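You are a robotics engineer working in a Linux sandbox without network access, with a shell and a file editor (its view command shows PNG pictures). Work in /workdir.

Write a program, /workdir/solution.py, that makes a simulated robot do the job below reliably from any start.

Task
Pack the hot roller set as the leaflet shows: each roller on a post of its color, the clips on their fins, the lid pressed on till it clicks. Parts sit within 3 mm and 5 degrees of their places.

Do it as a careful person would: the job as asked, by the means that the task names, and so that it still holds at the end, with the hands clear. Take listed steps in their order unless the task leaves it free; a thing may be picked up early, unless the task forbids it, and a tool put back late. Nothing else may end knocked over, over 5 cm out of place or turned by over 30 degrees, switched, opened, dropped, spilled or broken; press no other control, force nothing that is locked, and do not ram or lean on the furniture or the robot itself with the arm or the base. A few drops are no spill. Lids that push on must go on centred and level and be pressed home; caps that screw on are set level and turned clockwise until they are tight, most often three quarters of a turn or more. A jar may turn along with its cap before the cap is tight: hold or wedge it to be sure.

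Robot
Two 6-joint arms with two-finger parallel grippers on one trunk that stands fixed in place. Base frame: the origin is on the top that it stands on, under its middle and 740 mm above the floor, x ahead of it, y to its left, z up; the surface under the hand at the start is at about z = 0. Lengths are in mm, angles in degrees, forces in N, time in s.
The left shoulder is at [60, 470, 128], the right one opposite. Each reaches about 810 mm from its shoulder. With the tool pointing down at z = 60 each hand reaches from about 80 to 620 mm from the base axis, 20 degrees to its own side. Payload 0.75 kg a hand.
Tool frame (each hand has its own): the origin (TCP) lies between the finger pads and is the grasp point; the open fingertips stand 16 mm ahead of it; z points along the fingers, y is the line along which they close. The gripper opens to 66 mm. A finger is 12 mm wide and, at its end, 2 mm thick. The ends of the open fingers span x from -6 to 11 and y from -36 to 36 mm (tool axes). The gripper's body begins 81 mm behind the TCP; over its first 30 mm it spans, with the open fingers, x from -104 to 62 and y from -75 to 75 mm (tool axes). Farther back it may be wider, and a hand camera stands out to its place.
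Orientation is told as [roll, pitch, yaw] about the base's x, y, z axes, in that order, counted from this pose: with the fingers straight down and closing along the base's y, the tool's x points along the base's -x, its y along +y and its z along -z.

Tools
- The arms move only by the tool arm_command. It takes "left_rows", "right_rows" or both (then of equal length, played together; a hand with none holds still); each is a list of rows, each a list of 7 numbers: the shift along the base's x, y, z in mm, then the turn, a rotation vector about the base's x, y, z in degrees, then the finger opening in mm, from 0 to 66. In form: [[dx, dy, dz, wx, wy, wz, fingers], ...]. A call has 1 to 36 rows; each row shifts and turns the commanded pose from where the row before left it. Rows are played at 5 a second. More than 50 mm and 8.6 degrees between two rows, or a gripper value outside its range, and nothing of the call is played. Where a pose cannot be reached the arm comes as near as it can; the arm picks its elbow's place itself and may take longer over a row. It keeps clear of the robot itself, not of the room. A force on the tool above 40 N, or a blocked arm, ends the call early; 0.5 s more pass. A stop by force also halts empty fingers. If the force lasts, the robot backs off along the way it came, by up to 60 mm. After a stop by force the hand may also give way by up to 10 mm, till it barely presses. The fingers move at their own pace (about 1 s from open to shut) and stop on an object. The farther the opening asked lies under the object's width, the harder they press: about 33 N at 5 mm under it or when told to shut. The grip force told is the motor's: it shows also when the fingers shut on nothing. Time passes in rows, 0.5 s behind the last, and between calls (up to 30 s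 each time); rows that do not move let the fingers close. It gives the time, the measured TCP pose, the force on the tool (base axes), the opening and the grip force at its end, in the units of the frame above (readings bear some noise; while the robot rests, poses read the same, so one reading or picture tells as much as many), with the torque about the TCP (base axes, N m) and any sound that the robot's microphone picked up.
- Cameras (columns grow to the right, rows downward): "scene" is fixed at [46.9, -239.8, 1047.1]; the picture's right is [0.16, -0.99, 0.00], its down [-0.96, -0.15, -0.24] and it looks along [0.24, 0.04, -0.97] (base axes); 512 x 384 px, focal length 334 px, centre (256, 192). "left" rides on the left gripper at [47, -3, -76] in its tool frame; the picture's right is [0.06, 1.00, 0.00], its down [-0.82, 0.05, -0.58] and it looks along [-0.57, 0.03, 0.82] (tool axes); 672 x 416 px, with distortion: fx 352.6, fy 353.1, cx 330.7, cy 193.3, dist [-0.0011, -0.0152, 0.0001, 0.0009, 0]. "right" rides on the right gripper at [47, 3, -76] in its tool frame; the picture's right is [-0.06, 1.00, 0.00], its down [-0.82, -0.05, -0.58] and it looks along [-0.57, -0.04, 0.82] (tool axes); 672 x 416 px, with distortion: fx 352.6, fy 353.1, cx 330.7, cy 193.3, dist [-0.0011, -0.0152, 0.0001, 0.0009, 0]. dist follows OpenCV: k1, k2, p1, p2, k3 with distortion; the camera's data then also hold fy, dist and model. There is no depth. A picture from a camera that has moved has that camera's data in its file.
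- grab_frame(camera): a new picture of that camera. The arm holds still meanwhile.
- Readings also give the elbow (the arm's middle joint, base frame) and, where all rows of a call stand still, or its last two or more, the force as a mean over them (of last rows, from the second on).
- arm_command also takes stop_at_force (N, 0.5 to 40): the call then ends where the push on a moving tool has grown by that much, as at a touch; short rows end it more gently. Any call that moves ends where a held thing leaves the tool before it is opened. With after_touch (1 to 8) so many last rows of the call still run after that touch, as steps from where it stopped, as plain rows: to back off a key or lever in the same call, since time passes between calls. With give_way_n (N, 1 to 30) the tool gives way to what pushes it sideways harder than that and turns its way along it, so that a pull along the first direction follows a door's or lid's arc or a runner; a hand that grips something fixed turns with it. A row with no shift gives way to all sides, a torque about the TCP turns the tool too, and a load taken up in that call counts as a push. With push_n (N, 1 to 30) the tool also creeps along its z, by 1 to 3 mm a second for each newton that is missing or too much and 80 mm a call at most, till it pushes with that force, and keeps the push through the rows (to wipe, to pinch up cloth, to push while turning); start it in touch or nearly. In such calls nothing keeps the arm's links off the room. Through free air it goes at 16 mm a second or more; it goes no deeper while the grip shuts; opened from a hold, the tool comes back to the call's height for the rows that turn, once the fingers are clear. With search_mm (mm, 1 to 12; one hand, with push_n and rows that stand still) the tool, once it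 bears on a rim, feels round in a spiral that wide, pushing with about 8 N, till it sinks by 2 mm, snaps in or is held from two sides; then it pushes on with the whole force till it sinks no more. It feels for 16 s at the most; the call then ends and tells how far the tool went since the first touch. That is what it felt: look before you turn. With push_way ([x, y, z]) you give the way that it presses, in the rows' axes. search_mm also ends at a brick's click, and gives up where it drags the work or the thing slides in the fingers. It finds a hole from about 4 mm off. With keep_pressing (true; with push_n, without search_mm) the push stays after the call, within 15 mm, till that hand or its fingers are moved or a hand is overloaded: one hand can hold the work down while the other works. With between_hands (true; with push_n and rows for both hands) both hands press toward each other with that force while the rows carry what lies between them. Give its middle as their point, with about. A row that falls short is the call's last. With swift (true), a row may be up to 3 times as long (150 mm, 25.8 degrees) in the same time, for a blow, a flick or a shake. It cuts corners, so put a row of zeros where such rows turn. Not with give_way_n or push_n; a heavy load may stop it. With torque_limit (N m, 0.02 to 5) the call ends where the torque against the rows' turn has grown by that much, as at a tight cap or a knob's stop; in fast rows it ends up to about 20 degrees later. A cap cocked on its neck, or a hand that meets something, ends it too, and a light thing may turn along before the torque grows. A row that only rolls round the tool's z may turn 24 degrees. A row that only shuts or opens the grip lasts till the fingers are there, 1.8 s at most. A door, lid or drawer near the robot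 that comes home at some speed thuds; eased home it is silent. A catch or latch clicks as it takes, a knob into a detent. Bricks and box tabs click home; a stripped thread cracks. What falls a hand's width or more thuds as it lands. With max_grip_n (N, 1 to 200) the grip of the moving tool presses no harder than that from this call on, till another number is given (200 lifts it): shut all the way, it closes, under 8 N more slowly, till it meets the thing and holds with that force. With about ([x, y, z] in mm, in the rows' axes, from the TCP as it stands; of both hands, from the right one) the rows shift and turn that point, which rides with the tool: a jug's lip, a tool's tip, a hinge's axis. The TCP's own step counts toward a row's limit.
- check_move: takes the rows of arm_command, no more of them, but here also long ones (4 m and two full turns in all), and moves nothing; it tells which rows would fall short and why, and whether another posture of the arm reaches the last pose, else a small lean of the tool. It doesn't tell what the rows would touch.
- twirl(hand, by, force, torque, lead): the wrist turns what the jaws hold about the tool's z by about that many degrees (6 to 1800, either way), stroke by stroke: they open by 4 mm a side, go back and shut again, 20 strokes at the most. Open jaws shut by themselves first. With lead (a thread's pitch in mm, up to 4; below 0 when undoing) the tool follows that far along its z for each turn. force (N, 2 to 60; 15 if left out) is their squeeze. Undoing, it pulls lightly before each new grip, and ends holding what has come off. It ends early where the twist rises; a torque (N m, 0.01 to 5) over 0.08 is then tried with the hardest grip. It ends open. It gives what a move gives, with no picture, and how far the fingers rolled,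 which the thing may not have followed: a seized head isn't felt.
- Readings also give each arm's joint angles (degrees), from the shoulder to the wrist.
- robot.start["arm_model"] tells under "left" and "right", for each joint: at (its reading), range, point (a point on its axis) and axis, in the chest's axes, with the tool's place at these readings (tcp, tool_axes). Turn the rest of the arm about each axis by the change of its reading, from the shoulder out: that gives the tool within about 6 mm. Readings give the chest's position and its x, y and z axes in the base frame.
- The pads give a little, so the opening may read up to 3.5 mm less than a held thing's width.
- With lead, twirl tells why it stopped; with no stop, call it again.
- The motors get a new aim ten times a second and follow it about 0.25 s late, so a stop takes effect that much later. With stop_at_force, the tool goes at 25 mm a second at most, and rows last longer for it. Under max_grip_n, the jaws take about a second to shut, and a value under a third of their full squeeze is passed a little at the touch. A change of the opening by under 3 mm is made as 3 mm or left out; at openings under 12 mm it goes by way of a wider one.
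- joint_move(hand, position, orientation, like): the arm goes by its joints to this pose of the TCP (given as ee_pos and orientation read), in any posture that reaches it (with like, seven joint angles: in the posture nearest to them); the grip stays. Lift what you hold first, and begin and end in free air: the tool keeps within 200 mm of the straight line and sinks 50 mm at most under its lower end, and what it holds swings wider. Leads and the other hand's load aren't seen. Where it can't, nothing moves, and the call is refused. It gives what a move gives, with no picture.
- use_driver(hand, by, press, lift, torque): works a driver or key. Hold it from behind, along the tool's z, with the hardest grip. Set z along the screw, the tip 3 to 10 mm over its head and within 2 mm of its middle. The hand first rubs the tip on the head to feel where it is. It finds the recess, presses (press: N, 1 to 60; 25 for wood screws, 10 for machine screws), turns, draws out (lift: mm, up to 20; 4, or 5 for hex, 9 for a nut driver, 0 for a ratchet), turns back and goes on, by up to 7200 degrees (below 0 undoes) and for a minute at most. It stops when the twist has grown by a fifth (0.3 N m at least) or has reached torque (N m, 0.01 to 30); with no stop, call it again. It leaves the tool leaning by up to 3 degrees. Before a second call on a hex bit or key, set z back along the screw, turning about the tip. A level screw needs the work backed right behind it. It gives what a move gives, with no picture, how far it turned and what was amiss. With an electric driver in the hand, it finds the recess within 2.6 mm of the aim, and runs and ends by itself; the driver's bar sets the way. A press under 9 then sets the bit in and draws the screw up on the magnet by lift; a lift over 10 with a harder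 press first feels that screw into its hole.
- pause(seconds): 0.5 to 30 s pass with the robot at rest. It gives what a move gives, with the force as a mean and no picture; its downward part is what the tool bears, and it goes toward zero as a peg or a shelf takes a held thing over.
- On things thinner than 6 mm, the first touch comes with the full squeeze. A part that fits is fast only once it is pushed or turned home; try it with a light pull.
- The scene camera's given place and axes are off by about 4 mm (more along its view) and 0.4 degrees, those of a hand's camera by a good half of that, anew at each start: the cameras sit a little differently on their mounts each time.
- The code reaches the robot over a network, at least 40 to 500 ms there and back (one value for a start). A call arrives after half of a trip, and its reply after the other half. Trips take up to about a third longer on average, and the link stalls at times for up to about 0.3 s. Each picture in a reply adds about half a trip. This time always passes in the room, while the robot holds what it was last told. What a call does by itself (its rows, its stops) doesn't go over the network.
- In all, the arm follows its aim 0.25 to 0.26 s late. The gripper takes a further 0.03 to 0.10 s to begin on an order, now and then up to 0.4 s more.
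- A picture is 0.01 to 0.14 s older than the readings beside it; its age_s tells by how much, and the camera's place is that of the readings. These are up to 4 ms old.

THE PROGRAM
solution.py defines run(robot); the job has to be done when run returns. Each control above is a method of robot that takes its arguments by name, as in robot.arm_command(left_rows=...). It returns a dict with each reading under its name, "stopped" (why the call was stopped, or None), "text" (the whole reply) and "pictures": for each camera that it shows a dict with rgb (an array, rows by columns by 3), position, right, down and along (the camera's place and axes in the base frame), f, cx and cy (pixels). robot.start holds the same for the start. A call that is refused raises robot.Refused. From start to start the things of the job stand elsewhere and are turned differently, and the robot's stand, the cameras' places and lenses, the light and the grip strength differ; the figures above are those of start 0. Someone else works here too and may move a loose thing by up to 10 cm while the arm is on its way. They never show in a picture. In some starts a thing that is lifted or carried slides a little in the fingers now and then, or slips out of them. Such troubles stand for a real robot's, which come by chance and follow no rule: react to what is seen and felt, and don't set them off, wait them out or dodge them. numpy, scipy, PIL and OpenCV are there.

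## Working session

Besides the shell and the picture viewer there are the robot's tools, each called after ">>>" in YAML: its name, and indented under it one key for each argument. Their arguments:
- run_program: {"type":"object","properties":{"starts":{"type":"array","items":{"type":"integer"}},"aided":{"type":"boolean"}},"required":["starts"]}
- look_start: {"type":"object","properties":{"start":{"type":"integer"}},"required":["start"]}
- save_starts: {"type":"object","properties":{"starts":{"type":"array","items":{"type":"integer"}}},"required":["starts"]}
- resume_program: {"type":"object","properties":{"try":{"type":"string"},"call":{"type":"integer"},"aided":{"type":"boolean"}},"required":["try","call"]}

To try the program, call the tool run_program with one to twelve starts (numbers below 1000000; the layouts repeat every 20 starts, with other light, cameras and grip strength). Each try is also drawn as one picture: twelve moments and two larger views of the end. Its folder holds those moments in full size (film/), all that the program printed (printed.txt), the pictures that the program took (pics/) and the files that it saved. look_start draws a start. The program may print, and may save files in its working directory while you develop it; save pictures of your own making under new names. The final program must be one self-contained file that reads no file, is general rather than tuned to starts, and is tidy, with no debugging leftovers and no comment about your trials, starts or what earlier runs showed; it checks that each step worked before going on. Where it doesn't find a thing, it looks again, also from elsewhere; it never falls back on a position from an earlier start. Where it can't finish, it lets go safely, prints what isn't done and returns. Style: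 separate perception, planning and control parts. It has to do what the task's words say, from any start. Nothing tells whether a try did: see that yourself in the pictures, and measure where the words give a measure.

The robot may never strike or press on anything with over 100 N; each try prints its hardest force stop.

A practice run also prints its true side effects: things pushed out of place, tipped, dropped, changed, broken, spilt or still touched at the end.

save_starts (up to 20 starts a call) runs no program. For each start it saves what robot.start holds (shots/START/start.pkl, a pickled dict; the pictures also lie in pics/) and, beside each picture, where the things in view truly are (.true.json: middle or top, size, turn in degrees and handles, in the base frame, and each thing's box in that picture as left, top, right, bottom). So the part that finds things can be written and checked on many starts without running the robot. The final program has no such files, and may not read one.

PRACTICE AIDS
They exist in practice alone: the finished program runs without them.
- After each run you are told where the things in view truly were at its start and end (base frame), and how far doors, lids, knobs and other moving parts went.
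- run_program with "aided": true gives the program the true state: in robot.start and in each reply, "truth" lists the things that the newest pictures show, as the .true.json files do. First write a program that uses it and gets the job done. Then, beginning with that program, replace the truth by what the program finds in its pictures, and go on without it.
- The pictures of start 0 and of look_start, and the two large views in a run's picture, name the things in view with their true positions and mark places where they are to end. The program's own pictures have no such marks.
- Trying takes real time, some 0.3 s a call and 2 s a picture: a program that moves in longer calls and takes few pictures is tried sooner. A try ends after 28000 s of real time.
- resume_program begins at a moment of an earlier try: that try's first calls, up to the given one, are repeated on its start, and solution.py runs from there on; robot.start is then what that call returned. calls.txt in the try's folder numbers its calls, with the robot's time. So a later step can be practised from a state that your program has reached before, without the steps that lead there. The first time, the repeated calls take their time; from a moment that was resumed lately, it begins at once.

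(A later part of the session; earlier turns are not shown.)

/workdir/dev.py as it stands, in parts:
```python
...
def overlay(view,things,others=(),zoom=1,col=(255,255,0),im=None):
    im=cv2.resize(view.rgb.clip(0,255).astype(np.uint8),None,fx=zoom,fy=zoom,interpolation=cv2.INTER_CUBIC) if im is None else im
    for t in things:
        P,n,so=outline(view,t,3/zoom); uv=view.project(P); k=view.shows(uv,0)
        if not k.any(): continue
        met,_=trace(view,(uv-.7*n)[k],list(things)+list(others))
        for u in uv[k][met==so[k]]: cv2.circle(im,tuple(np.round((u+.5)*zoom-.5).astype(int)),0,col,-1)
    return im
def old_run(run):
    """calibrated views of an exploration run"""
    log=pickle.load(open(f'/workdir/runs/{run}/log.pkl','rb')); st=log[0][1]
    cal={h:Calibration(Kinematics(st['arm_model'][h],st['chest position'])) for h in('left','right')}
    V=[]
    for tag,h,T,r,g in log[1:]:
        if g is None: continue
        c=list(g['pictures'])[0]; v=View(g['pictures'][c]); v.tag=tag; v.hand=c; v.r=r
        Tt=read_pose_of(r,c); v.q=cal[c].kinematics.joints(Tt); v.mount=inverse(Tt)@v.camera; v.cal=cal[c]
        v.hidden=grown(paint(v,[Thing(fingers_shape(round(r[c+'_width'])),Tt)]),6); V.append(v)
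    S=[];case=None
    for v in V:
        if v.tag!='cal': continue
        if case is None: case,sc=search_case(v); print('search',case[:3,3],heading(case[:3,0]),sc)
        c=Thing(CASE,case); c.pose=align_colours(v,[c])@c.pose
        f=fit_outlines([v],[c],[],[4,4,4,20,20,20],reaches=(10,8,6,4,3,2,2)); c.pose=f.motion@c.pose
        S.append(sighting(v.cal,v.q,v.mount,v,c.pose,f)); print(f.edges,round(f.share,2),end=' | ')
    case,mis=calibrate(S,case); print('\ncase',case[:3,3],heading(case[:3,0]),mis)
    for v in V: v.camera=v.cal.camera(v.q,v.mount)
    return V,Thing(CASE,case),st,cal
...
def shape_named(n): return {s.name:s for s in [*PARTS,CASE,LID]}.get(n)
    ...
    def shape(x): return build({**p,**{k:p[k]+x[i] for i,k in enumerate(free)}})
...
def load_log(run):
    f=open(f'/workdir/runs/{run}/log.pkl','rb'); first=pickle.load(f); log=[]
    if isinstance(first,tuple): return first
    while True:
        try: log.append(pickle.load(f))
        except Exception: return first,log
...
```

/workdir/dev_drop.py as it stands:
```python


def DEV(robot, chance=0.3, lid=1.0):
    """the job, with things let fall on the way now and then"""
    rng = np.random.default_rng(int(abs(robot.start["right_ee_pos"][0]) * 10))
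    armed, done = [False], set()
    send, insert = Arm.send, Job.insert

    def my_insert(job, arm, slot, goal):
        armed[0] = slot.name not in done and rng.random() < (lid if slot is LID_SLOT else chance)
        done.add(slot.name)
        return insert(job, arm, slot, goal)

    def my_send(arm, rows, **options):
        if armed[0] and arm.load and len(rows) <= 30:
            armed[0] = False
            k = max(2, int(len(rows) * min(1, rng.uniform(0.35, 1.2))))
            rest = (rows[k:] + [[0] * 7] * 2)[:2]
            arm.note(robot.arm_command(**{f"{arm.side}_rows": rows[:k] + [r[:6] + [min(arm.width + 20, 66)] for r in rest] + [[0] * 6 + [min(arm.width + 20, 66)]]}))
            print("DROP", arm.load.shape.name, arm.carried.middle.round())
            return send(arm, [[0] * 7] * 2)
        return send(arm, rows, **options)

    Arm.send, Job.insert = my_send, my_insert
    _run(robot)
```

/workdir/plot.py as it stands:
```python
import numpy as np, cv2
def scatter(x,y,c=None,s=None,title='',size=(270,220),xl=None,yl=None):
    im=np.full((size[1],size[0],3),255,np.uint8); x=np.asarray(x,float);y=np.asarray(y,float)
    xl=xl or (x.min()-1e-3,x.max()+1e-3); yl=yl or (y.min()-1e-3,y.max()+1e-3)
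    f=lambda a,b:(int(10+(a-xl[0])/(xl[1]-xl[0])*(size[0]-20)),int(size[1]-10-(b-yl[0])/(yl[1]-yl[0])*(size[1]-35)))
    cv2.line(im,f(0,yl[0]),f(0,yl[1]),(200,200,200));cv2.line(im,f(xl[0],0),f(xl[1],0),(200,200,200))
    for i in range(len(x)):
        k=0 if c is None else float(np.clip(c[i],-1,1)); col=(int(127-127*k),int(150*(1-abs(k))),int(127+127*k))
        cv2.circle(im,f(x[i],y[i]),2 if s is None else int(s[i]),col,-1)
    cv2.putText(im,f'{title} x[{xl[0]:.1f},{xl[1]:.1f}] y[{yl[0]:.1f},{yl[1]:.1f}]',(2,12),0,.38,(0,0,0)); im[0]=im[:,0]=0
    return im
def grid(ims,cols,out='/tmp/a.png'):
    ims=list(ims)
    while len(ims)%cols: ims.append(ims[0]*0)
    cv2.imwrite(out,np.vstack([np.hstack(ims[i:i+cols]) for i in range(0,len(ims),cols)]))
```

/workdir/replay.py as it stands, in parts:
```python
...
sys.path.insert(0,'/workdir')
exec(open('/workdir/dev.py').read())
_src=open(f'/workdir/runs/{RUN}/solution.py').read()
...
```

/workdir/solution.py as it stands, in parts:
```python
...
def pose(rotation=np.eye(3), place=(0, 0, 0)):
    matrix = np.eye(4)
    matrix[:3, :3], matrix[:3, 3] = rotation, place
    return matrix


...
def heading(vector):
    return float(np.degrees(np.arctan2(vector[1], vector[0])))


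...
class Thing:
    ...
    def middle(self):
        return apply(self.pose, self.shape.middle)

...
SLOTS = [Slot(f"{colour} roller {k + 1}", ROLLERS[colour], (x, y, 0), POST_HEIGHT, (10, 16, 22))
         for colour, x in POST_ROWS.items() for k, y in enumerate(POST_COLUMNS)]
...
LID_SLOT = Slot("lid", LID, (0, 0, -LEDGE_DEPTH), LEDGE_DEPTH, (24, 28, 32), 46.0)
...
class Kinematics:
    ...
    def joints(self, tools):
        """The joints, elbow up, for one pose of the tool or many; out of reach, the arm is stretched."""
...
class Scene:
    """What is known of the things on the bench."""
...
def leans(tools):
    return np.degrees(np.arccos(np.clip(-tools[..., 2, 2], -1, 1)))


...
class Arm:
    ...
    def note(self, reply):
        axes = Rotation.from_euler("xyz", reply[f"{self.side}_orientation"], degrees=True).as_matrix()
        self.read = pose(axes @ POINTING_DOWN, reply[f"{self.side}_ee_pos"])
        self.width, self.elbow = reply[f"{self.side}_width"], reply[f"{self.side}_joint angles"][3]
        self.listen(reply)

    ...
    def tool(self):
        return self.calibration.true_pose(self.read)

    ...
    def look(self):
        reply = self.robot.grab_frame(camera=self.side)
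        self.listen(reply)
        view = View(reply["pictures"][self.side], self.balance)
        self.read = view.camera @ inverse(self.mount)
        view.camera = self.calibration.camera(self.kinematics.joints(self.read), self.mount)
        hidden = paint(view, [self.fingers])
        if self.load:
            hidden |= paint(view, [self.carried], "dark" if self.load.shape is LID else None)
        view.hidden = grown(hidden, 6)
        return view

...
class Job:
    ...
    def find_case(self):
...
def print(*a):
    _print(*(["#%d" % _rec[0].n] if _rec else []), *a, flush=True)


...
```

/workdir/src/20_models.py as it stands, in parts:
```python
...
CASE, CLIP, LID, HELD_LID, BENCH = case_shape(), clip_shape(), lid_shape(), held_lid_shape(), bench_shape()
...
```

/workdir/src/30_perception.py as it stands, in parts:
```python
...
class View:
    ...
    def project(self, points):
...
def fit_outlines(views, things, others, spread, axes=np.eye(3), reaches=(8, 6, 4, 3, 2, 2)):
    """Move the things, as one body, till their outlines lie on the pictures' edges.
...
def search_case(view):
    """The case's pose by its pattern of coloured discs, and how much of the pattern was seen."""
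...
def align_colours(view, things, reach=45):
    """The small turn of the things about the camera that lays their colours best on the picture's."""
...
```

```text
truly, at the end (base frame, mm): large hot roller middle [401.0, 57.0, 83.0], turned -126.0 degrees; large hot roller middle [402.0, 99.0, 83.0], turned -175.0 degrees; large hot roller middle [402.0, 141.0, 83.0], turned 30.0 degrees; medium hot roller middle [351.0, 141.0, 83.0], turned 58.0 degrees; medium hot roller middle [352.0, 99.0, 83.0], turned -48.0 degrees; medium hot roller middle [352.0, 56.0, 83.0], turned 66.0 degrees; small hot roller middle [308.0, 141.0, 83.0], turned 36.0 degrees; small hot roller middle [241.0, 70.0, 19.0], turned 62.0 degrees; small hot roller middle [307.0, 99.0, 83.0], turned -1.0 degrees; roller clip middle [359.0, 2.0, 70.0], turned 90.0 degrees; roller clip middle [311.0, 2.0, 70.0], turned -89.0 degrees; roller clip middle [406.0, 2.0, 70.0], turned -90.0 degrees; roller case lid middle [325.0, 310.0, 59.0], turned -90.0 degrees; blue guest towel middle [348.0, -452.0, 22.0], its own corners [[424.0, -550.0, 3.0], [329.0, -487.0, 3.0], [216.0, -489.0, 34.0], [401.0, -304.0, 13.0]], 30% lying open; lavender guest soap middle [417.0, 530.0, 19.0], turned -86.0 degrees; lavender guest soap middle [483.0, 530.0, 19.0], turned -93.0 degrees
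#139 DROP teal roller [292. -74. 184.]
#140 teal roller 3: the teal roller slipped out of the hand
#174 teal roller 3: the teal roller is no longer where it was
#256 DROP purple roller [322. 110. 185.]
#257 purple roller 1: the purple roller slipped out of the hand
#365 DROP pink roller [321.  -6. 201.]
#366 pink roller 1: the pink roller slipped out of the hand
#426 DROP pink roller [280. -69. 183.]
#427 pink roller 2: the pink roller slipped out of the hand
#434 pink roller 2: the pink roller cannot be taken as it lies
#541 pink roller 3: the pink roller cannot be taken as it lies
#553 pink roller 3: the pink roller cannot be taken as it lies
#593 pink roller 3: the pink roller cannot be taken as it lies
#605 pink roller 3: the pink roller cannot be taken as it lies
#613 pink roller 3: the pink roller cannot be taken as it lies
#625 pink roller 3: the pink roller cannot be taken as it lies
#637 pink roller 3: the pink roller cannot be taken as it lies
#645 pink roller 3: the pink roller cannot be taken as it lies
#657 pink roller 3: the pink roller cannot be taken as it lies
#669 pink roller 3: the pink roller cannot be taken as it lies
#681 pink roller 3: the pink roller cannot be taken as it lies
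#693 pink roller 3: the pink roller cannot be taken as it lies
#788 clip 2: the clip cannot be put in as it sits in the hand
#829 clip 2: the clip cannot be put in as it sits in the hand
#906 Not in place: pink roller 3, lid
#906 t 2085.1 cpu 596

start 145: the program ran to its end; ended at 918 s after 526 calls; force stops 0; side effects: none; picture: runs/018_start145/film.png
truly, at the start (base frame, mm): large hot roller middle [464.0, -113.0, 41.0], turned -42.0 degrees; large hot roller middle [373.0, -252.0, 42.0], turned -91.0 degrees; large hot roller middle [393.0, -164.0, 42.0], turned -94.0 degrees; medium hot roller middle [496.0, -252.0, 42.0], turned 64.0 degrees; medium hot roller middle [424.0, -243.0, 42.0], turned 179.0 degrees; medium hot roller middle [405.0, -331.0, 42.0], turned 86.0 degrees; small hot roller middle [361.0, -325.0, 42.0], turned 44.0 degrees; small hot roller middle [470.0, -198.0, 42.0], turned 168.0 degrees; small hot roller middle [314.0, -206.0, 42.0], turned 139.0 degrees; roller clip middle [112.0, -164.0, 19.0], turned 66.0 degrees; roller clip middle [290.0, -319.0, 29.0], turned -107.0 degrees; roller case lid middle [352.0, 303.0, 59.0], turned -128.0 degrees; hot roller case middle [358.0, 20.0, 53.0], turned -90.0 degrees; roller board middle [358.0, 20.0, 5.0], turned -90.0 degrees; hot roller leaflet middle [641.0, 9.0, 133.0], turned -89.0 degrees; blue guest towel middle [349.0, -502.0, 22.0], its own corners [[425.0, -599.0, 3.0], [329.0, -536.0, 3.0], [217.0, -539.0, 35.0], [402.0, -355.0, 13.0]], 30% lying open
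truly, at the end (base frame, mm): large hot roller middle [402.0, 6.0, 83.0], turned -69.0 degrees; large hot roller middle [402.0, 48.0, 83.0], turned -80.0 degrees; large hot roller middle [402.0, 90.0, 83.0], turned -36.0 degrees; medium hot roller middle [352.0, 6.0, 83.0], turned 100.0 degrees; medium hot roller middle [352.0, 49.0, 83.0], turned -155.0 degrees; medium hot roller middle [352.0, 91.0, 83.0], turned 173.0 degrees; small hot roller middle [308.0, 6.0, 83.0], turned 92.0 degrees; small hot roller middle [308.0, 90.0, 83.0], turned -164.0 degrees; small hot roller middle [308.0, 48.0, 83.0], turned 150.0 degrees; roller clip middle [407.0, -48.0, 70.0], turned 90.0 degrees; roller clip middle [311.0, -48.0, 70.0], turned -90.0 degrees; roller clip middle [357.0, -48.0, 70.0], turned -90.0 degrees; roller case lid middle [359.0, 221.0, 80.0], turned 90.0 degrees; blue guest towel middle [349.0, -502.0, 22.0], its own corners [[425.0, -599.0, 3.0], [329.0, -536.0, 3.0], [217.0, -539.0, 35.0], [401.0, -353.0, 13.0]], 31% lying open; lavender guest soap middle [417.0, 480.0, 19.0], turned -86.0 degrees; bamboo drain grid middle [450.0, 578.0, 19.0], turned -2.0 degrees
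#95 DROP teal roller [ 290. -119.  182.]
#96 teal roller 2: the teal roller slipped out of the hand
#227 DROP purple roller [ 456. -196.  187.]
#228 purple roller 3: the purple roller slipped out of the hand
#386 DROP clip [283. -93. 181.]
#387 clip 3: the clip slipped out of the hand
#393 clip 3: the clip is no longer where it was
#438 clip 3 caught 10.8
#464 DROP lid [361. 217. 199.]
#465 lid: the lid slipped out of the hand
#479 lid: the lid is no longer where it was
#496 lid: no lid is within reach
#507 lid: the lid is no longer where it was
#524 lid: no lid is within reach
#526 Not in place: lid
#526 t 918.0 cpu 69

start 146: the program ran to its end; ended at 954 s after 619 calls; force stops 0; side effects: none; picture: runs/018_start146/film.png
truly, at the start (base frame, mm): large hot roller middle [348.0, -173.0, 41.0], turned -169.0 degrees; large hot roller middle [396.0, -332.0, 42.0], turned -110.0 degrees; large hot roller middle [315.0, -284.0, 42.0], turned -48.0 degrees; medium hot roller middle [456.0, -146.0, 41.0], turned -104.0 degrees; medium hot roller middle [392.0, -230.0, 42.0], turned -57.0 degrees; medium hot roller middle [303.0, -366.0, 42.0], turned -70.0 degrees; small hot roller middle [257.0, -359.0, 42.0], turned 89.0 degrees; small hot roller middle [482.0, -307.0, 42.0], turned 23.0 degrees; small hot roller middle [310.0, -227.0, 42.0], turned -22.0 degrees; roller clip middle [231.0, -210.0, 29.0], turned -90.0 degrees; roller clip middle [168.0, -263.0, 19.0], turned -55.0 degrees; roller clip middle [219.0, -371.0, 29.0], turned -176.0 degrees; roller case lid middle [356.0, 253.0, 59.0], turned -5.0 degrees; hot roller case middle [358.0, -30.0, 53.0], turned -90.0 degrees; roller board middle [358.0, -30.0, 5.0],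 turned -90.0 degrees; blue guest towel middle [348.0, -552.0, 22.0], its own corners [[424.0, -650.0, 3.0], [329.0, -587.0, 3.0], [217.0, -589.0, 35.0], [402.0, -405.0, 13.0]], 30% lying open
truly, at the end (base frame, mm): large hot roller middle [402.0, 41.0, 83.0], turned -156.0 degrees; large hot roller middle [402.0, -43.0, 83.0], turned -68.0 degrees; large hot roller middle [402.0, -1.0, 83.0], turned -21.0 degrees; medium hot roller middle [352.0, -1.0, 83.0], turned -23.0 degrees; medium hot roller middle [352.0, 40.0, 83.0], turned -49.0 degrees; medium hot roller middle [352.0, -43.0, 83.0], turned 167.0 degrees; small hot roller middle [308.0, -2.0, 83.0], turned 96.0 degrees; small hot roller middle [432.0, -316.0, 42.0], turned 143.0 degrees; small hot roller middle [308.0, 40.0, 83.0], turned -8.0 degrees; roller clip middle [407.0, -98.0, 70.0], turned -90.0 degrees; roller clip middle [359.0, -98.0, 70.0], turned -90.0 degrees; roller clip middle [309.0, -99.0, 70.0], turned 90.0 degrees; roller case lid middle [356.0, 253.0, 59.0], turned -5.0 degrees; blue guest towel middle [348.0, -551.0, 22.0], its own corners [[424.0, -650.0, 3.0], [329.0, -587.0, 3.0], [216.0, -589.0, 35.0], [400.0, -401.0, 12.0]], 31% lying open; lavender guest soap middle [417.0, 430.0, 19.0], turned -86.0 degrees; bamboo drain grid middle [450.0, 528.0, 19.0], turned -2.0 degrees
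#63 teal roller 1 caught 5.6
#134 DROP purple roller [ 348. -190.  184.]
#135 purple roller 1: the purple roller slipped out of the hand
#197 DROP purple roller [ 337. -172.  190.]
#198 purple roller 3: the purple roller slipped out of the hand
#257 DROP pink roller [ 394. -197.  194.]
#258 pink roller 1: the pink roller slipped out of the hand
#619 Not in place: pink roller 3, lid
#619 t 954.2 cpu 105

start 147: the program ran to its end; ended at 1072 s after 570 calls; force stops 0; side effects: none; picture: runs/018_start147/film.png
truly, at the start (base frame, mm): large hot roller middle [412.0, -198.0, 41.0], turned -42.0 degrees; large hot roller middle [366.0, -360.0, 42.0], turned 26.0 degrees; large hot roller middle [372.0, -292.0, 41.0], turned 43.0 degrees; medium hot roller middle [467.0, -282.0, 41.0], turned 106.0 degrees; medium hot roller middle [430.0, -355.0, 42.0], turned 138.0 degrees; medium hot roller middle [223.0, -369.0, 42.0], turned -175.0 degrees; small hot roller middle [488.0, -154.0, 41.0], turned 137.0 degrees; small hot roller middle [258.0, -326.0, 41.0], turned -47.0 degrees; small hot roller middle [314.0, -301.0, 41.0], turned 97.0 degrees; roller clip middle [256.0, -181.0, 28.0], turned -171.0 degrees; roller clip middle [215.0, -235.0, 28.0], turned -28.0 degrees; roller clip middle [347.0, -203.0, 28.0], turned -54.0 degrees; roller case lid middle [368.0, 234.0, 59.0], turned 50.0 degrees; hot roller case middle [358.0, -30.0, 52.0], turned -90.0 degrees; roller board middle [358.0, -30.0, 5.0], turned -90.0 degrees; hot roller leaflet middle [647.0, -25.0, 133.0], turned -91.0 degrees
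truly, at the end (base frame, mm): large hot roller middle [401.0, 40.0, 83.0], turned -15.0 degrees; large hot roller middle [401.0, -2.0, 83.0], turned 70.0 degrees; large hot roller middle [401.0, -44.0, 83.0], turned 69.0 degrees; medium hot roller middle [351.0, -44.0, 83.0], turned 48.0 degrees; medium hot roller middle [351.0, 40.0, 83.0], turned -173.0 degrees; medium hot roller middle [352.0, -1.0, 83.0], turned -12.0 degrees; small hot roller middle [514.0, -196.0, 19.0], turned -148.0 degrees; small hot roller middle [308.0, -2.0, 83.0], turned -39.0 degrees; small hot roller middle [308.0, 40.0, 83.0], turned 131.0 degrees; roller clip middle [406.0, -98.0, 70.0], turned 90.0 degrees; roller clip middle [358.0, -98.0, 70.0], turned -90.0 degrees; roller clip middle [308.0, -99.0, 70.0], turned 90.0 degrees; roller case lid middle [368.0, 234.0, 59.0], turned 50.0 degrees; blue guest towel middle [348.0, -552.0, 22.0], its own corners [[424.0, -650.0, 3.0], [329.0, -587.0, 3.0], [216.0, -589.0, 34.0], [401.0, -404.0, 13.0]], 31% lying open; lavender guest soap middle [417.0, 430.0, 19.0], turned -86.0 degrees; bamboo drain grid middle [450.0, 528.0, 19.0], turned -2.0 degrees
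#122 DROP purple roller [ 299. -154.  179.]
#123 purple roller 1: the purple roller slipped out of the hand
#188 DROP purple roller [ 340. -127.  178.]
#189 purple roller 3: the purple roller slipped out of the hand
#272 DROP pink roller [ 418. -134.  188.]
#273 pink roller 1: the pink roller slipped out of the hand
#312 DROP pink roller [ 293. -108.  182.]
#313 pink roller 2: the pink roller slipped out of the hand
#371 pink roller 3: the pink roller cannot be taken as it lies
#406 pink roller 3: no pink roller is within reach
#431 pink roller 3: the pink roller cannot be taken as it lies
#466 pink roller 3: no pink roller is within reach
#519 clip 3: the clip is no longer where it was
#570 Not in place: pink roller 3, lid
#570 t 1071.7 cpu 251

start 148: the program ran to its end; ended at 1579 s after 844 calls; force stops 0; side effects: none; picture: runs/018_start148/film.png
truly, at the start (base frame, mm): large hot roller middle [493.0, 8.0, 41.0], turned -1.0 degrees; large hot roller middle [368.0, -213.0, 42.0], turned -98.0 degrees; large hot roller middle [367.0, -67.0, 41.0], turned -27.0 degrees; medium hot roller middle [463.0, -109.0, 41.0], turned -90.0 degrees; medium hot roller middle [363.0, -123.0, 41.0], turned 138.0 degrees; medium hot roller middle [308.0, -119.0, 41.0], turned -19.0 degrees; small hot roller middle [479.0, -167.0, 42.0], turned 109.0 degrees; small hot roller middle [487.0, -113.0, 42.0], turned -133.0 degrees; small hot roller middle [433.0, -206.0, 42.0], turned -29.0 degrees; roller clip middle [111.0, -36.0, 19.0], turned 114.0 degrees; roller clip middle [236.0, -36.0, 28.0], turned 45.0 degrees; roller clip middle [252.0, -211.0, 29.0], turned -74.0 degrees; roller case lid middle [323.0, 415.0, 59.0], turned -78.0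 degrees; hot roller case middle [358.0, 120.0, 52.0], turned -90.0 degrees; roller board middle [358.0, 120.0, 5.0], turned -90.0 degrees; hot roller leaflet middle [638.0, 66.0, 133.0], turned -88.0 degrees
truly, at the end (base frame, mm): large hot roller middle [402.0, 148.0, 83.0], turned 103.0 degrees; large hot roller middle [402.0, 106.0, 83.0], turned -34.0 degrees; large hot roller middle [402.0, 191.0, 83.0], turned -9.0 degrees; medium hot roller middle [352.0, 107.0, 83.0], turned -14.0 degrees; medium hot roller middle [352.0, 149.0, 83.0], turned 160.0 degrees; medium hot roller middle [352.0, 191.0, 83.0], turned 30.0 degrees; small hot roller middle [308.0, 106.0, 83.0], turned -122.0 degrees; small hot roller middle [308.0, 149.0, 83.0], turned -50.0 degrees; small hot roller middle [308.0, 190.0, 83.0], turned 27.0 degrees; roller clip middle [358.0, 52.0, 70.0], turned -90.0 degrees; roller clip middle [311.0, 51.0, 70.0], turned 90.0 degrees; roller clip middle [407.0, 51.0, 70.0], turned 90.0 degrees; roller case lid middle [358.0, 217.0, 106.0], turned -89.0 degrees; blue guest towel middle [348.0, -402.0, 22.0], its own corners [[425.0, -499.0, 3.0], [329.0, -436.0, 3.0], [216.0, -439.0, 34.0], [402.0, -253.0, 13.0]], 30% lying open; bamboo drain grid middle [450.0, 678.0, 19.0], turned -2.0 degrees; soap board middle [563.0, 630.0, 4.0], turned -90.0 degrees
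#98 DROP teal roller [270.  -6. 196.]
#99 teal roller 2: the teal roller slipped out of the hand
#178 DROP teal roller [264. 103. 193.]
#179 teal roller 3: the teal roller slipped out of the hand
#186 teal roller 3: the left arm was not able to get there
#503 pink roller 2: the pink roller slipped out of the hand
#790 DROP lid [354. 202. 200.]
#791 lid: the lid slipped out of the hand
#826 lid: no lid is within reach
#842 lid: no lid is within reach
#844 Not in place: lid
#844 t 1579.1 cpu 244

start 149: the program ran to its end; ended at 2472 s after 903 calls; force stops 0; side effects: none; picture: runs/018_start149/film.png
truly, at the start (base frame, mm): large hot roller middle [300.0, -418.0, 42.0], turned 110.0 degrees; large hot roller middle [364.0, -371.0, 41.0], turned 10.0 degrees; large hot roller middle [366.0, -244.0, 41.0], turned -112.0 degrees; medium hot roller middle [377.0, -309.0, 41.0], turned 56.0 degrees; medium hot roller middle [464.0, -242.0, 41.0], turned -81.0 degrees; medium hot roller middle [465.0, -417.0, 42.0], turned -163.0 degrees; small hot roller middle [421.0, -248.0, 41.0], turned 164.0 degrees; small hot roller middle [216.0, -419.0, 42.0], turned 40.0 degrees; small hot roller middle [368.0, -422.0, 42.0], turned 2.0 degrees; roller clip middle [253.0, -245.0, 28.0], turned -78.0 degrees; roller clip middle [201.0, -237.0, 28.0], turned -15.0 degrees; roller clip middle [515.0, -357.0, 28.0], turned 67.0 degrees; roller case lid middle [381.0, 209.0, 59.0], turned -81.0 degrees; bamboo drain grid middle [450.0, 478.0, 19.0], turned -2.0 degrees; lavender guest soap middle [417.0, 380.0, 19.0], turned -86.0 degrees; lavender guest soap middle [483.0, 380.0, 19.0], turned -93.0 degrees
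truly, at the end (base frame, mm): large hot roller middle [403.0, -9.0, 83.0], turned 165.0 degrees; large hot roller middle [402.0, -93.0, 83.0], turned -24.0 degrees; large hot roller middle [402.0, -51.0, 83.0], turned -83.0 degrees; medium hot roller middle [333.0, -93.0, 64.0], turned 168.0 degrees; medium hot roller middle [353.0, -8.0, 83.0], turned 1.0 degrees; medium hot roller middle [353.0, -50.0, 83.0], turned -32.0 degrees; small hot roller middle [309.0, -9.0, 83.0], turned -178.0 degrees; small hot roller middle [308.0, -93.0, 83.0], turned 49.0 degrees; small hot roller middle [309.0, -51.0, 83.0], turned 43.0 degrees; roller clip middle [357.0, -148.0, 70.0], turned -91.0 degrees; roller clip middle [336.0, -83.0, 96.0], turned -27.0 degrees; roller clip middle [407.0, -147.0, 70.0], turned 90.0 degrees; roller case lid middle [381.0, 209.0, 59.0], turned -81.0 degrees; blue guest towel middle [348.0, -601.0, 22.0], its own corners [[425.0, -699.0, 3.0], [329.0, -637.0, 3.0], [205.0, -636.0, 20.0], [399.0, -451.0, 12.0]], 32% lying open; bamboo drain grid middle [450.0, 478.0, 19.0], turned -2.0 degrees; lavender guest soap middle [417.0, 380.0, 19.0], turned -86.0 degrees
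#100 teal roller 3: the teal roller slipped out of the hand
#164 purple roller 1: the purple roller slipped out of the hand
#170 purple roller 1: the purple roller is no longer where it was
#183 purple roller 1: the purple roller slipped out of the hand
#283 purple roller 2 caught 27.3
#293 purple roller 2 caught 26.6
#301 purple roller 2 caught 27.0
#310 purple roller 2 caught 25.9
#320 purple roller 2 caught 25.1
#329 purple roller 2 caught 25.2
#330 purple roller 2: the purple roller does not go home
#361 purple roller 2 caught 25.1
#370 purple roller 2 caught 25.3
#380 purple roller 2 caught 20.4
#389 purple roller 2 caught 24.6
#397 purple roller 2 caught 24.0
#405 purple roller 2 caught 25.2
#406 purple roller 2: the purple roller does not go home
#436 purple roller 2 caught 25.4
#446 purple roller 2 caught 25.4
#454 purple roller 2 caught 25.9
#462 purple roller 2 caught 25.5
#473 doubt [('purple roller 2', 0)]
#475 doubt [('purple roller 2', 0)]
#477 doubt [('purple roller 2', 0)]
#479 doubt [('purple roller 2', 0)]
#479 purple roller 2: the purple roller does not sit right
#561 purple roller 3: the purple roller cannot be taken as it lies
#601 purple roller 3: the purple roller cannot be taken as it lies
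#642 purple roller 3: no purple roller is within reach
#684 purple roller 3: no purple roller is within reach
#766 DROP clip [339. -77. 166.]
#767 clip 1: the clip slipped out of the hand
#865 clip 3: no clip is within reach
#901 clip 3: no clip is within reach
#903 Not in place: purple roller 3, clip 3, lid
#903 t 2471.8 cpu 1050

start 150: the program ran to its end; ended at 119 s after 86 calls; force stops 0; side effects: none; picture: runs/018_start150/film.png
truly, at the start (base frame, mm): large hot roller middle [483.0, -195.0, 41.0], turned 80.0 degrees; large hot roller middle [510.0, -292.0, 41.0], turned -89.0 degrees; large hot roller middle [324.0, -197.0, 41.0], turned 16.0 degrees; medium hot roller middle [298.0, -118.0, 41.0], turned 102.0 degrees; medium hot roller middle [396.0, -274.0, 41.0], turned 169.0 degrees; medium hot roller middle [262.0, -323.0, 42.0], turned 154.0 degrees; small hot roller middle [351.0, -253.0, 41.0], turned -138.0 degrees; small hot roller middle [408.0, -198.0, 41.0], turned -90.0 degrees; small hot roller middle [398.0, -332.0, 42.0], turned 79.0 degrees; roller clip middle [258.0, -221.0, 28.0], turned -31.0 degrees; roller clip middle [146.0, -166.0, 19.0], turned -24.0 degrees; roller clip middle [214.0, -316.0, 29.0], turned 167.0 degrees; roller case lid middle [398.0, 260.0, 59.0], turned -87.0 degrees; hot roller case middle [358.0, 20.0, 52.0], turned -90.0 degrees; roller board middle [358.0, 20.0, 5.0], turned -90.0 degrees; hot roller leaflet middle [637.0, 5.0, 133.0], turned -90.0 degrees
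truly, at the end (base frame, mm): large hot roller middle [483.0, -195.0, 41.0], turned 80.0 degrees; large hot roller middle [510.0, -292.0, 41.0], turned -89.0 degrees; large hot roller middle [324.0, -197.0, 41.0], turned 16.0 degrees; medium hot roller middle [298.0, -118.0, 41.0], turned 102.0 degrees; medium hot roller middle [396.0, -274.0, 41.0], turned 169.0 degrees; medium hot roller middle [262.0, -323.0, 42.0], turned 154.0 degrees; small hot roller middle [351.0, -253.0, 41.0], turned -138.0 degrees; small hot roller middle [408.0, -198.0, 41.0], turned -90.0 degrees; small hot roller middle [398.0, -332.0, 42.0], turned 79.0 degrees; roller clip middle [258.0, -221.0, 28.0], turned -31.0 degrees; roller clip middle [146.0, -166.0, 19.0], turned -24.0 degrees; roller clip middle [214.0, -316.0, 29.0], turned 167.0 degrees; roller case lid middle [398.0, 260.0, 59.0], turned -87.0 degrees; blue guest towel middle [348.0, -502.0, 22.0], its own corners [[424.0, -600.0, 3.0], [329.0, -537.0, 3.0], [216.0, -539.0, 34.0], [401.0, -354.0, 13.0]], 30% lying open; lavender guest soap middle [417.0, 480.0, 19.0], turned -86.0 degrees; bamboo drain grid middle [450.0, 578.0, 19.0], turned -2.0 degrees
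#84 Cannot go on: the right camera does not show the case well
#86 Not in place: teal roller 1, teal roller 2, teal roller 3, purple roller 1, purple roller 2, purple roller 3, pink roller 1, pink roller 2, pink roller 3, clip 1, clip 2, clip 3, lid
#86 t 119.4 cpu 10

start 152: the program ran to its end; ended at 2481 s after 956 calls; force stops 0; side effects: none; picture: runs/018_start152/film.png
truly, at the start (base frame, mm): large hot roller middle [469.0, -209.0, 41.0], turned -128.0 degrees; large hot roller middle [344.0, -394.0, 42.0], turned 109.0 degrees; large hot roller middle [448.0, -416.0, 42.0], turned 170.0 degrees; medium hot roller middle [470.0, -314.0, 41.0], turned -82.0 degrees; medium hot roller middle [397.0, -245.0, 41.0], turned -90.0 degrees; medium hot roller middle [517.0, -395.0, 42.0], turned -144.0 degrees; small hot roller middle [394.0, -292.0, 41.0], turned -149.0 degrees; small hot roller middle [311.0, -322.0, 41.0], turned 161.0 degrees; small hot roller middle [331.0, -227.0, 41.0], turned 38.0 degrees; roller clip middle [181.0, -304.0, 24.0], turned 84.0 degrees; roller clip middle [175.0, -240.0, 23.0], turned 84.0 degrees; roller clip middle [267.0, -411.0, 29.0], turned 5.0 degrees; roller case lid middle [398.0, 198.0, 59.0], turned -84.0 degrees; bamboo drain grid middle [450.0, 478.0, 19.0], turned -2.0 degrees; lavender guest soap middle [417.0, 380.0, 19.0], turned -86.0 degrees; lavender guest soap middle [483.0, 380.0, 19.0], turned -93.0 degrees
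truly, at the end (base frame, mm): large hot roller middle [401.0, -94.0, 83.0], turned 119.0 degrees; large hot roller middle [402.0, -10.0, 83.0], turned 152.0 degrees; large hot roller middle [402.0, -51.0, 83.0], turned -135.0 degrees; medium hot roller middle [352.0, -10.0, 83.0], turned -48.0 degrees; medium hot roller middle [352.0, -93.0, 83.0], turned -19.0 degrees; medium hot roller middle [351.0, -52.0, 83.0], turned 143.0 degrees; small hot roller middle [308.0, -9.0, 83.0], turned 109.0 degrees; small hot roller middle [308.0, -94.0, 83.0], turned -177.0 degrees; small hot roller middle [307.0, -52.0, 83.0], turned -170.0 degrees; roller clip middle [404.0, -149.0, 70.0], turned 90.0 degrees; roller clip middle [356.0, -149.0, 70.0], turned 90.0 degrees; roller clip middle [331.0, -31.0, 116.0], turned 164.0 degrees; roller case lid middle [398.0, 198.0, 59.0], turned -85.0 degrees; blue guest towel middle [349.0, -601.0, 22.0], its own corners [[425.0, -699.0, 3.0], [329.0, -636.0, 3.0], [217.0, -639.0, 34.0], [402.0, -453.0, 13.0]], 31% lying open; bamboo drain grid middle [450.0, 478.0, 19.0], turned -2.0 degrees; lavender guest soap middle [417.0, 380.0, 19.0], turned -86.0 degrees
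#51 DROP teal roller [ 335. -188.  185.]
#52 teal roller 1: the teal roller slipped out of the hand
#113 teal roller 3: the teal roller cannot be taken as it lies
#123 teal roller 3: the teal roller cannot be taken as it lies
#139 teal roller 3: the teal roller cannot be taken as it lies
#183 teal roller 3: the teal roller cannot be taken as it lies
#193 teal roller 3: the teal roller cannot be taken as it lies
#272 DROP purple roller [ 342. -187.  181.]
#273 purple roller 1: the purple roller slipped out of the hand
#313 DROP purple roller [ 318. -154.  183.]
#314 purple roller 2: the purple roller slipped out of the hand
#462 DROP pink roller [ 298. -137.  179.]
#463 pink roller 1: the pink roller slipped out of the hand
#516 pink roller 2: the right arm was not able to get there
#546 DROP pink roller [ 340. -144.  182.]
#547 pink roller 2: the pink roller slipped out of the hand
#603 pink roller 3: the right arm was not able to get there
#612 pink roller 3: the right arm was not able to get there
#651 pink roller 3: the right arm was not able to get there
#660 pink roller 3: the right arm was not able to get there
#669 pink roller 3: the right arm was not able to get there
#678 pink roller 3: the right arm was not able to get there
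#687 pink roller 3: the right arm was not able to get there
#696 pink roller 3: the right arm was not able to get there
#732 DROP pink roller [ 350. -198.  187.]
#733 pink roller 3: the pink roller slipped out of the hand
#794 DROP clip [342. -76. 167.]
#795 clip 2: the clip slipped out of the hand
#888 clip 3: no clip is within reach
#954 clip 3: no clip is within reach
#956 Not in place: clip 3, lid
#956 t 2480.5 cpu 894

start 160: the program ran to its end; ended at 802 s after 464 calls; force stops 0; side effects: none; picture: runs/018_start160/film.png
truly, at the start (base frame, mm): large hot roller middle [302.0, -202.0, 41.0], turned 36.0 degrees; large hot roller middle [386.0, -261.0, 41.0], turned -48.0 degrees; large hot roller middle [475.0, -216.0, 41.0], turned -175.0 degrees; medium hot roller middle [517.0, -307.0, 42.0], turned -155.0 degrees; medium hot roller middle [423.0, -199.0, 41.0], turned 117.0 degrees; medium hot roller middle [305.0, -374.0, 42.0], turned -90.0 degrees; small hot roller middle [166.0, -366.0, 11.0], turned 87.0 degrees; small hot roller middle [358.0, -181.0, 41.0], turned -162.0 degrees; small hot roller middle [354.0, -372.0, 42.0], turned -34.0 degrees; roller clip middle [137.0, -191.0, 19.0], turned 25.0 degrees; roller clip middle [215.0, -242.0, 28.0], turned -25.0 degrees; roller clip middle [285.0, -321.0, 29.0], turned 23.0 degrees; roller case lid middle [352.0, 191.0, 59.0], turned 179.0 degrees; lavender guest soap middle [417.0, 430.0, 19.0], turned -86.0 degrees; bamboo drain grid middle [450.0, 528.0, 19.0], turned -2.0 degrees; lavender guest soap middle [483.0, 430.0, 19.0], turned -93.0 degrees
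truly, at the end (base frame, mm): large hot roller middle [402.0, -2.0, 83.0], turned -15.0 degrees; large hot roller middle [402.0, -44.0, 83.0], turned -36.0 degrees; large hot roller middle [402.0, 40.0, 83.0], turned 167.0 degrees; medium hot roller middle [352.0, -44.0, 83.0], turned 61.0 degrees; medium hot roller middle [352.0, 40.0, 83.0], turned 130.0 degrees; medium hot roller middle [352.0, -1.0, 83.0], turned -47.0 degrees; small hot roller middle [308.0, -44.0, 83.0], turned -27.0 degrees; small hot roller middle [308.0, 40.0, 83.0], turned -151.0 degrees; small hot roller middle [308.0, -1.0, 83.0], turned 1.0 degrees; roller clip middle [406.0, -99.0, 70.0], turned -90.0 degrees; roller clip middle [359.0, -98.0, 70.0], turned -90.0 degrees; roller clip middle [308.0, -99.0, 70.0], turned -90.0 degrees; roller case lid middle [358.0, -30.0, 94.0], turned 91.0 degrees; blue guest towel middle [349.0, -552.0, 22.0], its own corners [[425.0, -649.0, 3.0], [329.0, -586.0, 3.0], [217.0, -589.0, 34.0], [402.0, -404.0, 13.0]], 30% lying open; lavender guest soap middle [417.0, 430.0, 19.0], turned -86.0 degrees; bamboo drain grid middle [450.0, 528.0, 19.0], turned -2.0 degrees
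#51 DROP teal roller [ 281. -170.  180.]
#52 teal roller 1: the teal roller slipped out of the hand
#140 purple roller 1: the purple roller slipped out of the hand
#434 DROP lid [357. 199. 200.]
#435 lid: the lid slipped out of the hand
#464 The set is packed and shut.
#464 t 802.3 cpu 91
```

```bash
cd /workdir
cat > light.py <<'EOF'
"""Light(run): the calibrated pictures and the calls of a try, without replaying it all"""
exec(open('/workdir/dev.py').read())
import os
class End(BaseException): pass
class Light:
    def __init__(s,run):
        s.run=run; s.start,s.log=load_log(run); s.C={}
        class R: start=s.start; Refused=End
        s.job=Job(R()); s.arm={a.side:a for a in s.job.arms}; f=f'/tmp/l_{run}.pkl'; m=f'/workdir/runs/{run}/meta.pkl'; s.meta=[]
        if os.path.exists(m):
            fh=open(m,'rb')
            while True:
                try: s.meta.append(pickle.load(fh))
                except Exception: break
            d=s.meta[-1]; cal,s.case=d['cal'],[x for x in s.meta if x['calibrated']][0]['case'] if d['calibrated'] else d['case']
        else:
            if not os.path.exists(f): s.calibrate(f)
            cal,s.case=pickle.load(open(f,'rb'))
        for h,(v,b) in cal.items(): s.arm[h].calibration.values=v; s.arm[h].balance=b
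    def calibrate(s,f):
        G={}; exec(compile(open(f'/workdir/runs/{s.run}/solution.py').read(),'sol','exec'),G); k=[0]
        class Fake:
            start=s.start; Refused=End
            def __getattr__(_,name):
                def call(**a):
                    n,args,r=s.log[k[0]]; k[0]+=1; assert n==name
                    return dict(r,pictures={c:dict(p,rgb=cv2.imdecode(p['rgb'],1)) for c,p in r['pictures'].items()})
                return call
        j=G['Job'](Fake())
        try: j.find_case(); j.calibrate()
        except Exception as e: print(e)
        pickle.dump(({a.side:(a.calibration.values,a.balance) for a in j.arms},j.scene.case.pose),open(f,'wb'))
    def looks(s,a=0,b=9999): return [k+1 for k,e in enumerate(s.log) if e[0]=='grab_frame' and a<=k+1<=b]
    def view(s,k):
        if k not in s.C:
            n,a,r=s.log[k-1]; arm=s.arm[a['camera']]; arm.note([e[2] for e in s.log[:k] if e[0]!='grab_frame' and 'refused' not in e[2]][-1])
            arm.robot.grab_frame=lambda camera:dict(r,pictures={c:dict(p,rgb=cv2.imdecode(p['rgb'],1)) for c,p in r['pictures'].items()})
            s.C[k]=v=arm.look(); v.k=k; v.tool=arm.tool; v.side=arm.side
        return s.C[k]
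    def scene(s,filled=0,k=None):
        sc=s.job.scene=Scene(s.job.shoulders,s.case.copy()); sc.filled=SLOTS[:filled] if isinstance(filled,int) else [SLOTS[i] for i in filled]
        if k:
            d=[x for x in s.meta if x['k']<=k][-1]; sc.case.pose=d['case'].copy(); sc.loose=[Thing(shape_named(n),p.copy(),l) for n,p,l in d['loose']]; sc.filled=[x for x in SLOTS+[LID_SLOT] if x.name in d['filled']]
        return sc
    def calls(s,a,b):
        for k in range(a,b+1):
            n,args,r=s.log[k-1]
            if n=='grab_frame': print(k,'look',args['camera']); continue
            h='left' if 'left_rows' in args or args.get('hand')=='left' else 'right'; arm=s.arm[h]
            if 'refused' in r: print(k,r); continue
            arm.note(r); print(k,h[0],len(args.get(h+'_rows',[])),'tcp',arm.tool[:3,3].round(),'lean',round(float(leans(arm.tool))),'q',arm.kinematics.joints(arm.read).round().astype(int),'w',r[h+'_width'],(r['stopped'] or '')[:50],[f'{x}: {r[x]}'[:150] for x in r if 'reach' in x])
    def show(s,ks,things=(),scale=.5,cols=4):
        ims=[]
        for k in ks:
            im=np.ascontiguousarray(overlay(s.view(k),list(things))[::-1,::-1,::-1]); im=cv2.resize(im,None,fx=scale,fy=scale,interpolation=cv2.INTER_AREA); cv2.putText(im,str(k),(5,18),0,.55,(0,255,0),2); ims.append(im)
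        if cols: grid(ims,cols)
        return ims
def told(sc): return [(t.shape.name,t.middle.round().astype(int).tolist(),round(t.tilt),round(heading(t.pose[:3,2]))) + (('L',) if t.leaning else ()) for t in sc.loose],{s.name:np.round(h).astype(int).tolist() for s,h in sc.hints.items() if h}
EOF
cat > /tmp/q5.py <<'EOF'
exec(open('/workdir/light.py').read())
l=Light('018_start150'); l.calls(1,30); l.show(l.looks(1,30))
EOF
python3 /tmp/q5.py | sed 's/  */ /g'
```

```text
the right camera does not show the case well
1 r 8 tcp [ 301. -471. 260.] lean 0 q [ 0 -11 95 0 96 0] w 66.0 []
2 l 10 tcp [277. 176. 304.] lean 10 q [-54 7 69 1 94 0] w 66.0 []
3 look left
4 l 6 tcp [243. 40. 241.] lean 15 q [-71 25 60 10 84 -41] w 66.0 []
5 look left
6 l 6 tcp [310. 39. 200.] lean 10 q [-60 32 56 0 81 -1] w 66.0 []
7 look left
8 l 7 tcp [338. 103. 201.] lean 25 q [-46 19 78 -19 66 49] w 66.0 []
9 look left
10 l 7 tcp [232. 170. 254.] lean 30 q [-60 -10 100 0 60 0] w 66.0 []
11 look left
12 l 6 tcp [282. 83. 160.] lean 35 q [-60 10 101 0 35 0] w 66.0 []
13 look left
14 l 6 tcp [326. 42. 193.] lean 10 q [-57 34 55 -3 82 18] w 66.0 []
15 look left
16 l 14 tcp [298. 471. 262.] lean 0 q [ 0 -11 95 0 97 1] w 66.0 []
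17 r 14 tcp [230. -39. 239.] lean 15 q [ 74 27 57 -13 89 60] w 66.0 []
18 look right
19 r 9 tcp [316. -60. 207.] lean 6 q [58 33 54 0 88 0] w 66.0 []
20 look right
21 r 7 tcp [ 338. -133. 198.] lean 25 q [ 43 14 84 19 65 -52] w 66.0 []
22 look right
23 r 7 tcp [ 225. -196. 257.] lean 30 q [ 59 -15 104 0 61 0] w 66.0 []
24 look right
25 r 6 tcp [ 282. -113. 161.] lean 35 q [ 58 5 106 0 34 0] w 66.0 []
26 look right
27 r 7 tcp [328. -61. 198.] lean 6 q [ 56 34 54 2 87 -17] w 66.0 []
28 look right
29 r 13 tcp [ 301. -470. 263.] lean 0 q [ 0 -11 94 0 96 0] w 66.0 []
30 l 10 tcp [277. 176. 306.] lean 10 q [-54 7 69 0 94 0] w 66.0 []
```

View /tmp/a.png

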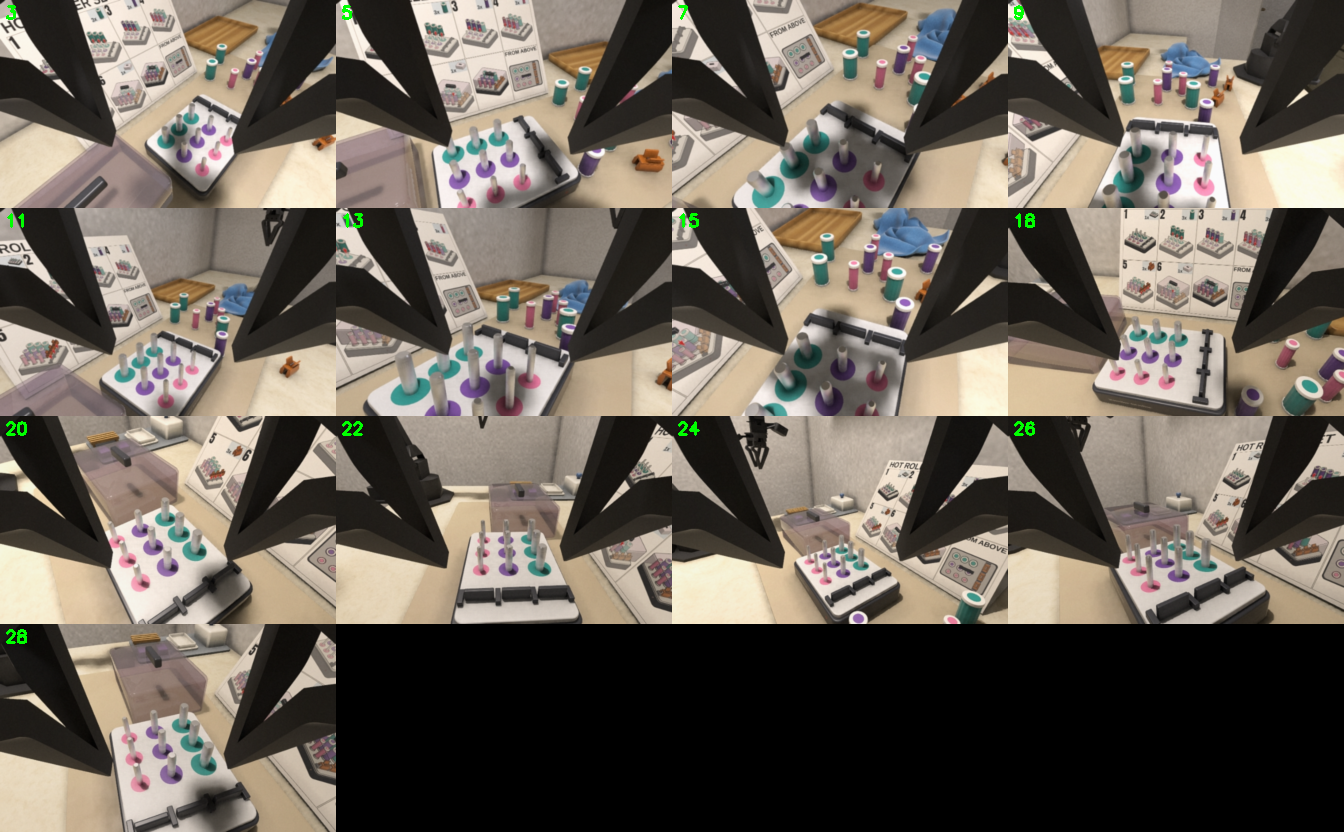

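```bash
cd /workdir && cat > /tmp/q5.py <<'EOF'
exec(open('/workdir/light.py').read())
l=Light('018_start150'); print(l.case[:3,3],heading(l.case[:3,0]))
for k in l.looks(4,30):
    v=l.view(k); out=[]
    for name,g in (('prior',l.case),('search',search_case(v)[0])):
        c=Thing(CASE,align_colours(v,[Thing(CASE,g)],70)@g); s=(v.project(c.middle)-v.project(Thing(CASE,g).middle)).round()
        for it in range(2):
            f=fit_outlines([v],[c],[],(4,4,4,20,20,20),reaches=(10,8,6,4,3,2,2)); c.pose=f.motion@c.pose; out.append(f'{f.edges} {f.share:.2f}')
        out.append(f'{s} {c.pose[:3,3].round()} {heading(c.pose[:3,0]):.0f} |')
    print(k,*out)
EOF
python3 /tmp/q5.py | sed 's/  */ /g'
```

```text
[340.56 -15.23 51.4 ] -4.000000000000019
5 765 0.95 766 0.95 [13. -4.] [343. -5. 50.] -3 | 764 0.95 766 0.95 [1. 1.] [343. -5. 50.] -3 |
7 730 0.95 730 0.95 [ 24. -12.] [348. 1. 55.] -3 | 730 0.95 729 0.95 [1. 0.] [348. 1. 55.] -3 |
9 755 0.96 751 0.96 [25. -9.] [356. 3. 64.] -1 | 754 0.96 753 0.96 [2. 1.] [356. 3. 64.] -1 |
11 688 0.98 689 0.99 [10. 5.] [345. -4. 65.] -2 | 689 0.99 688 0.98 [0. 2.] [345. -4. 65.] -2 |
13 765 0.95 764 0.95 [43. -1.] [354. 8. 62.] -1 | 764 0.95 767 0.95 [3. 1.] [354. 8. 62.] -1 |
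15 716 0.90 715 0.89 [ 23. -17.] [349. 2. 56.] -3 | 718 0.90 717 0.90 [3. 0.] [349. 2. 56.] -3 |
18 742 0.90 744 0.91 [22. 15.] [361. 10. 41.] -2 | 742 0.90 741 0.90 [2. 2.] [361. 10. 41.] -2 |
20 403 0.50 692 0.84 [ 5. 36.] [358. 15. 43.] -2 | 694 0.84 695 0.84 [-1. 2.] [358. 15. 43.] -2 |
22 717 0.94 714 0.93 [-15. 29.] [356. 20. 45.] -1 | 714 0.93 716 0.94 [-3. 1.] [357. 20. 45.] -1 |
24 526 0.87 526 0.87 [ 2. 10.] [359. 15. 36.] -1 | 529 0.87 527 0.87 [-1. 2.] [359. 15. 36.] -1 |
26 235 0.32 360 0.50 [ 0. 18.] [357. 7. 46.] -3 | 682 0.96 674 0.95 [-3. 3.] [362. 14. 41.] -2 |
28 470 0.49 789 0.87 [-5. 39.] [358. 16. 44.] -1 | 791 0.87 788 0.87 [-2. 3.] [358. 16. 44.] -1 |
```

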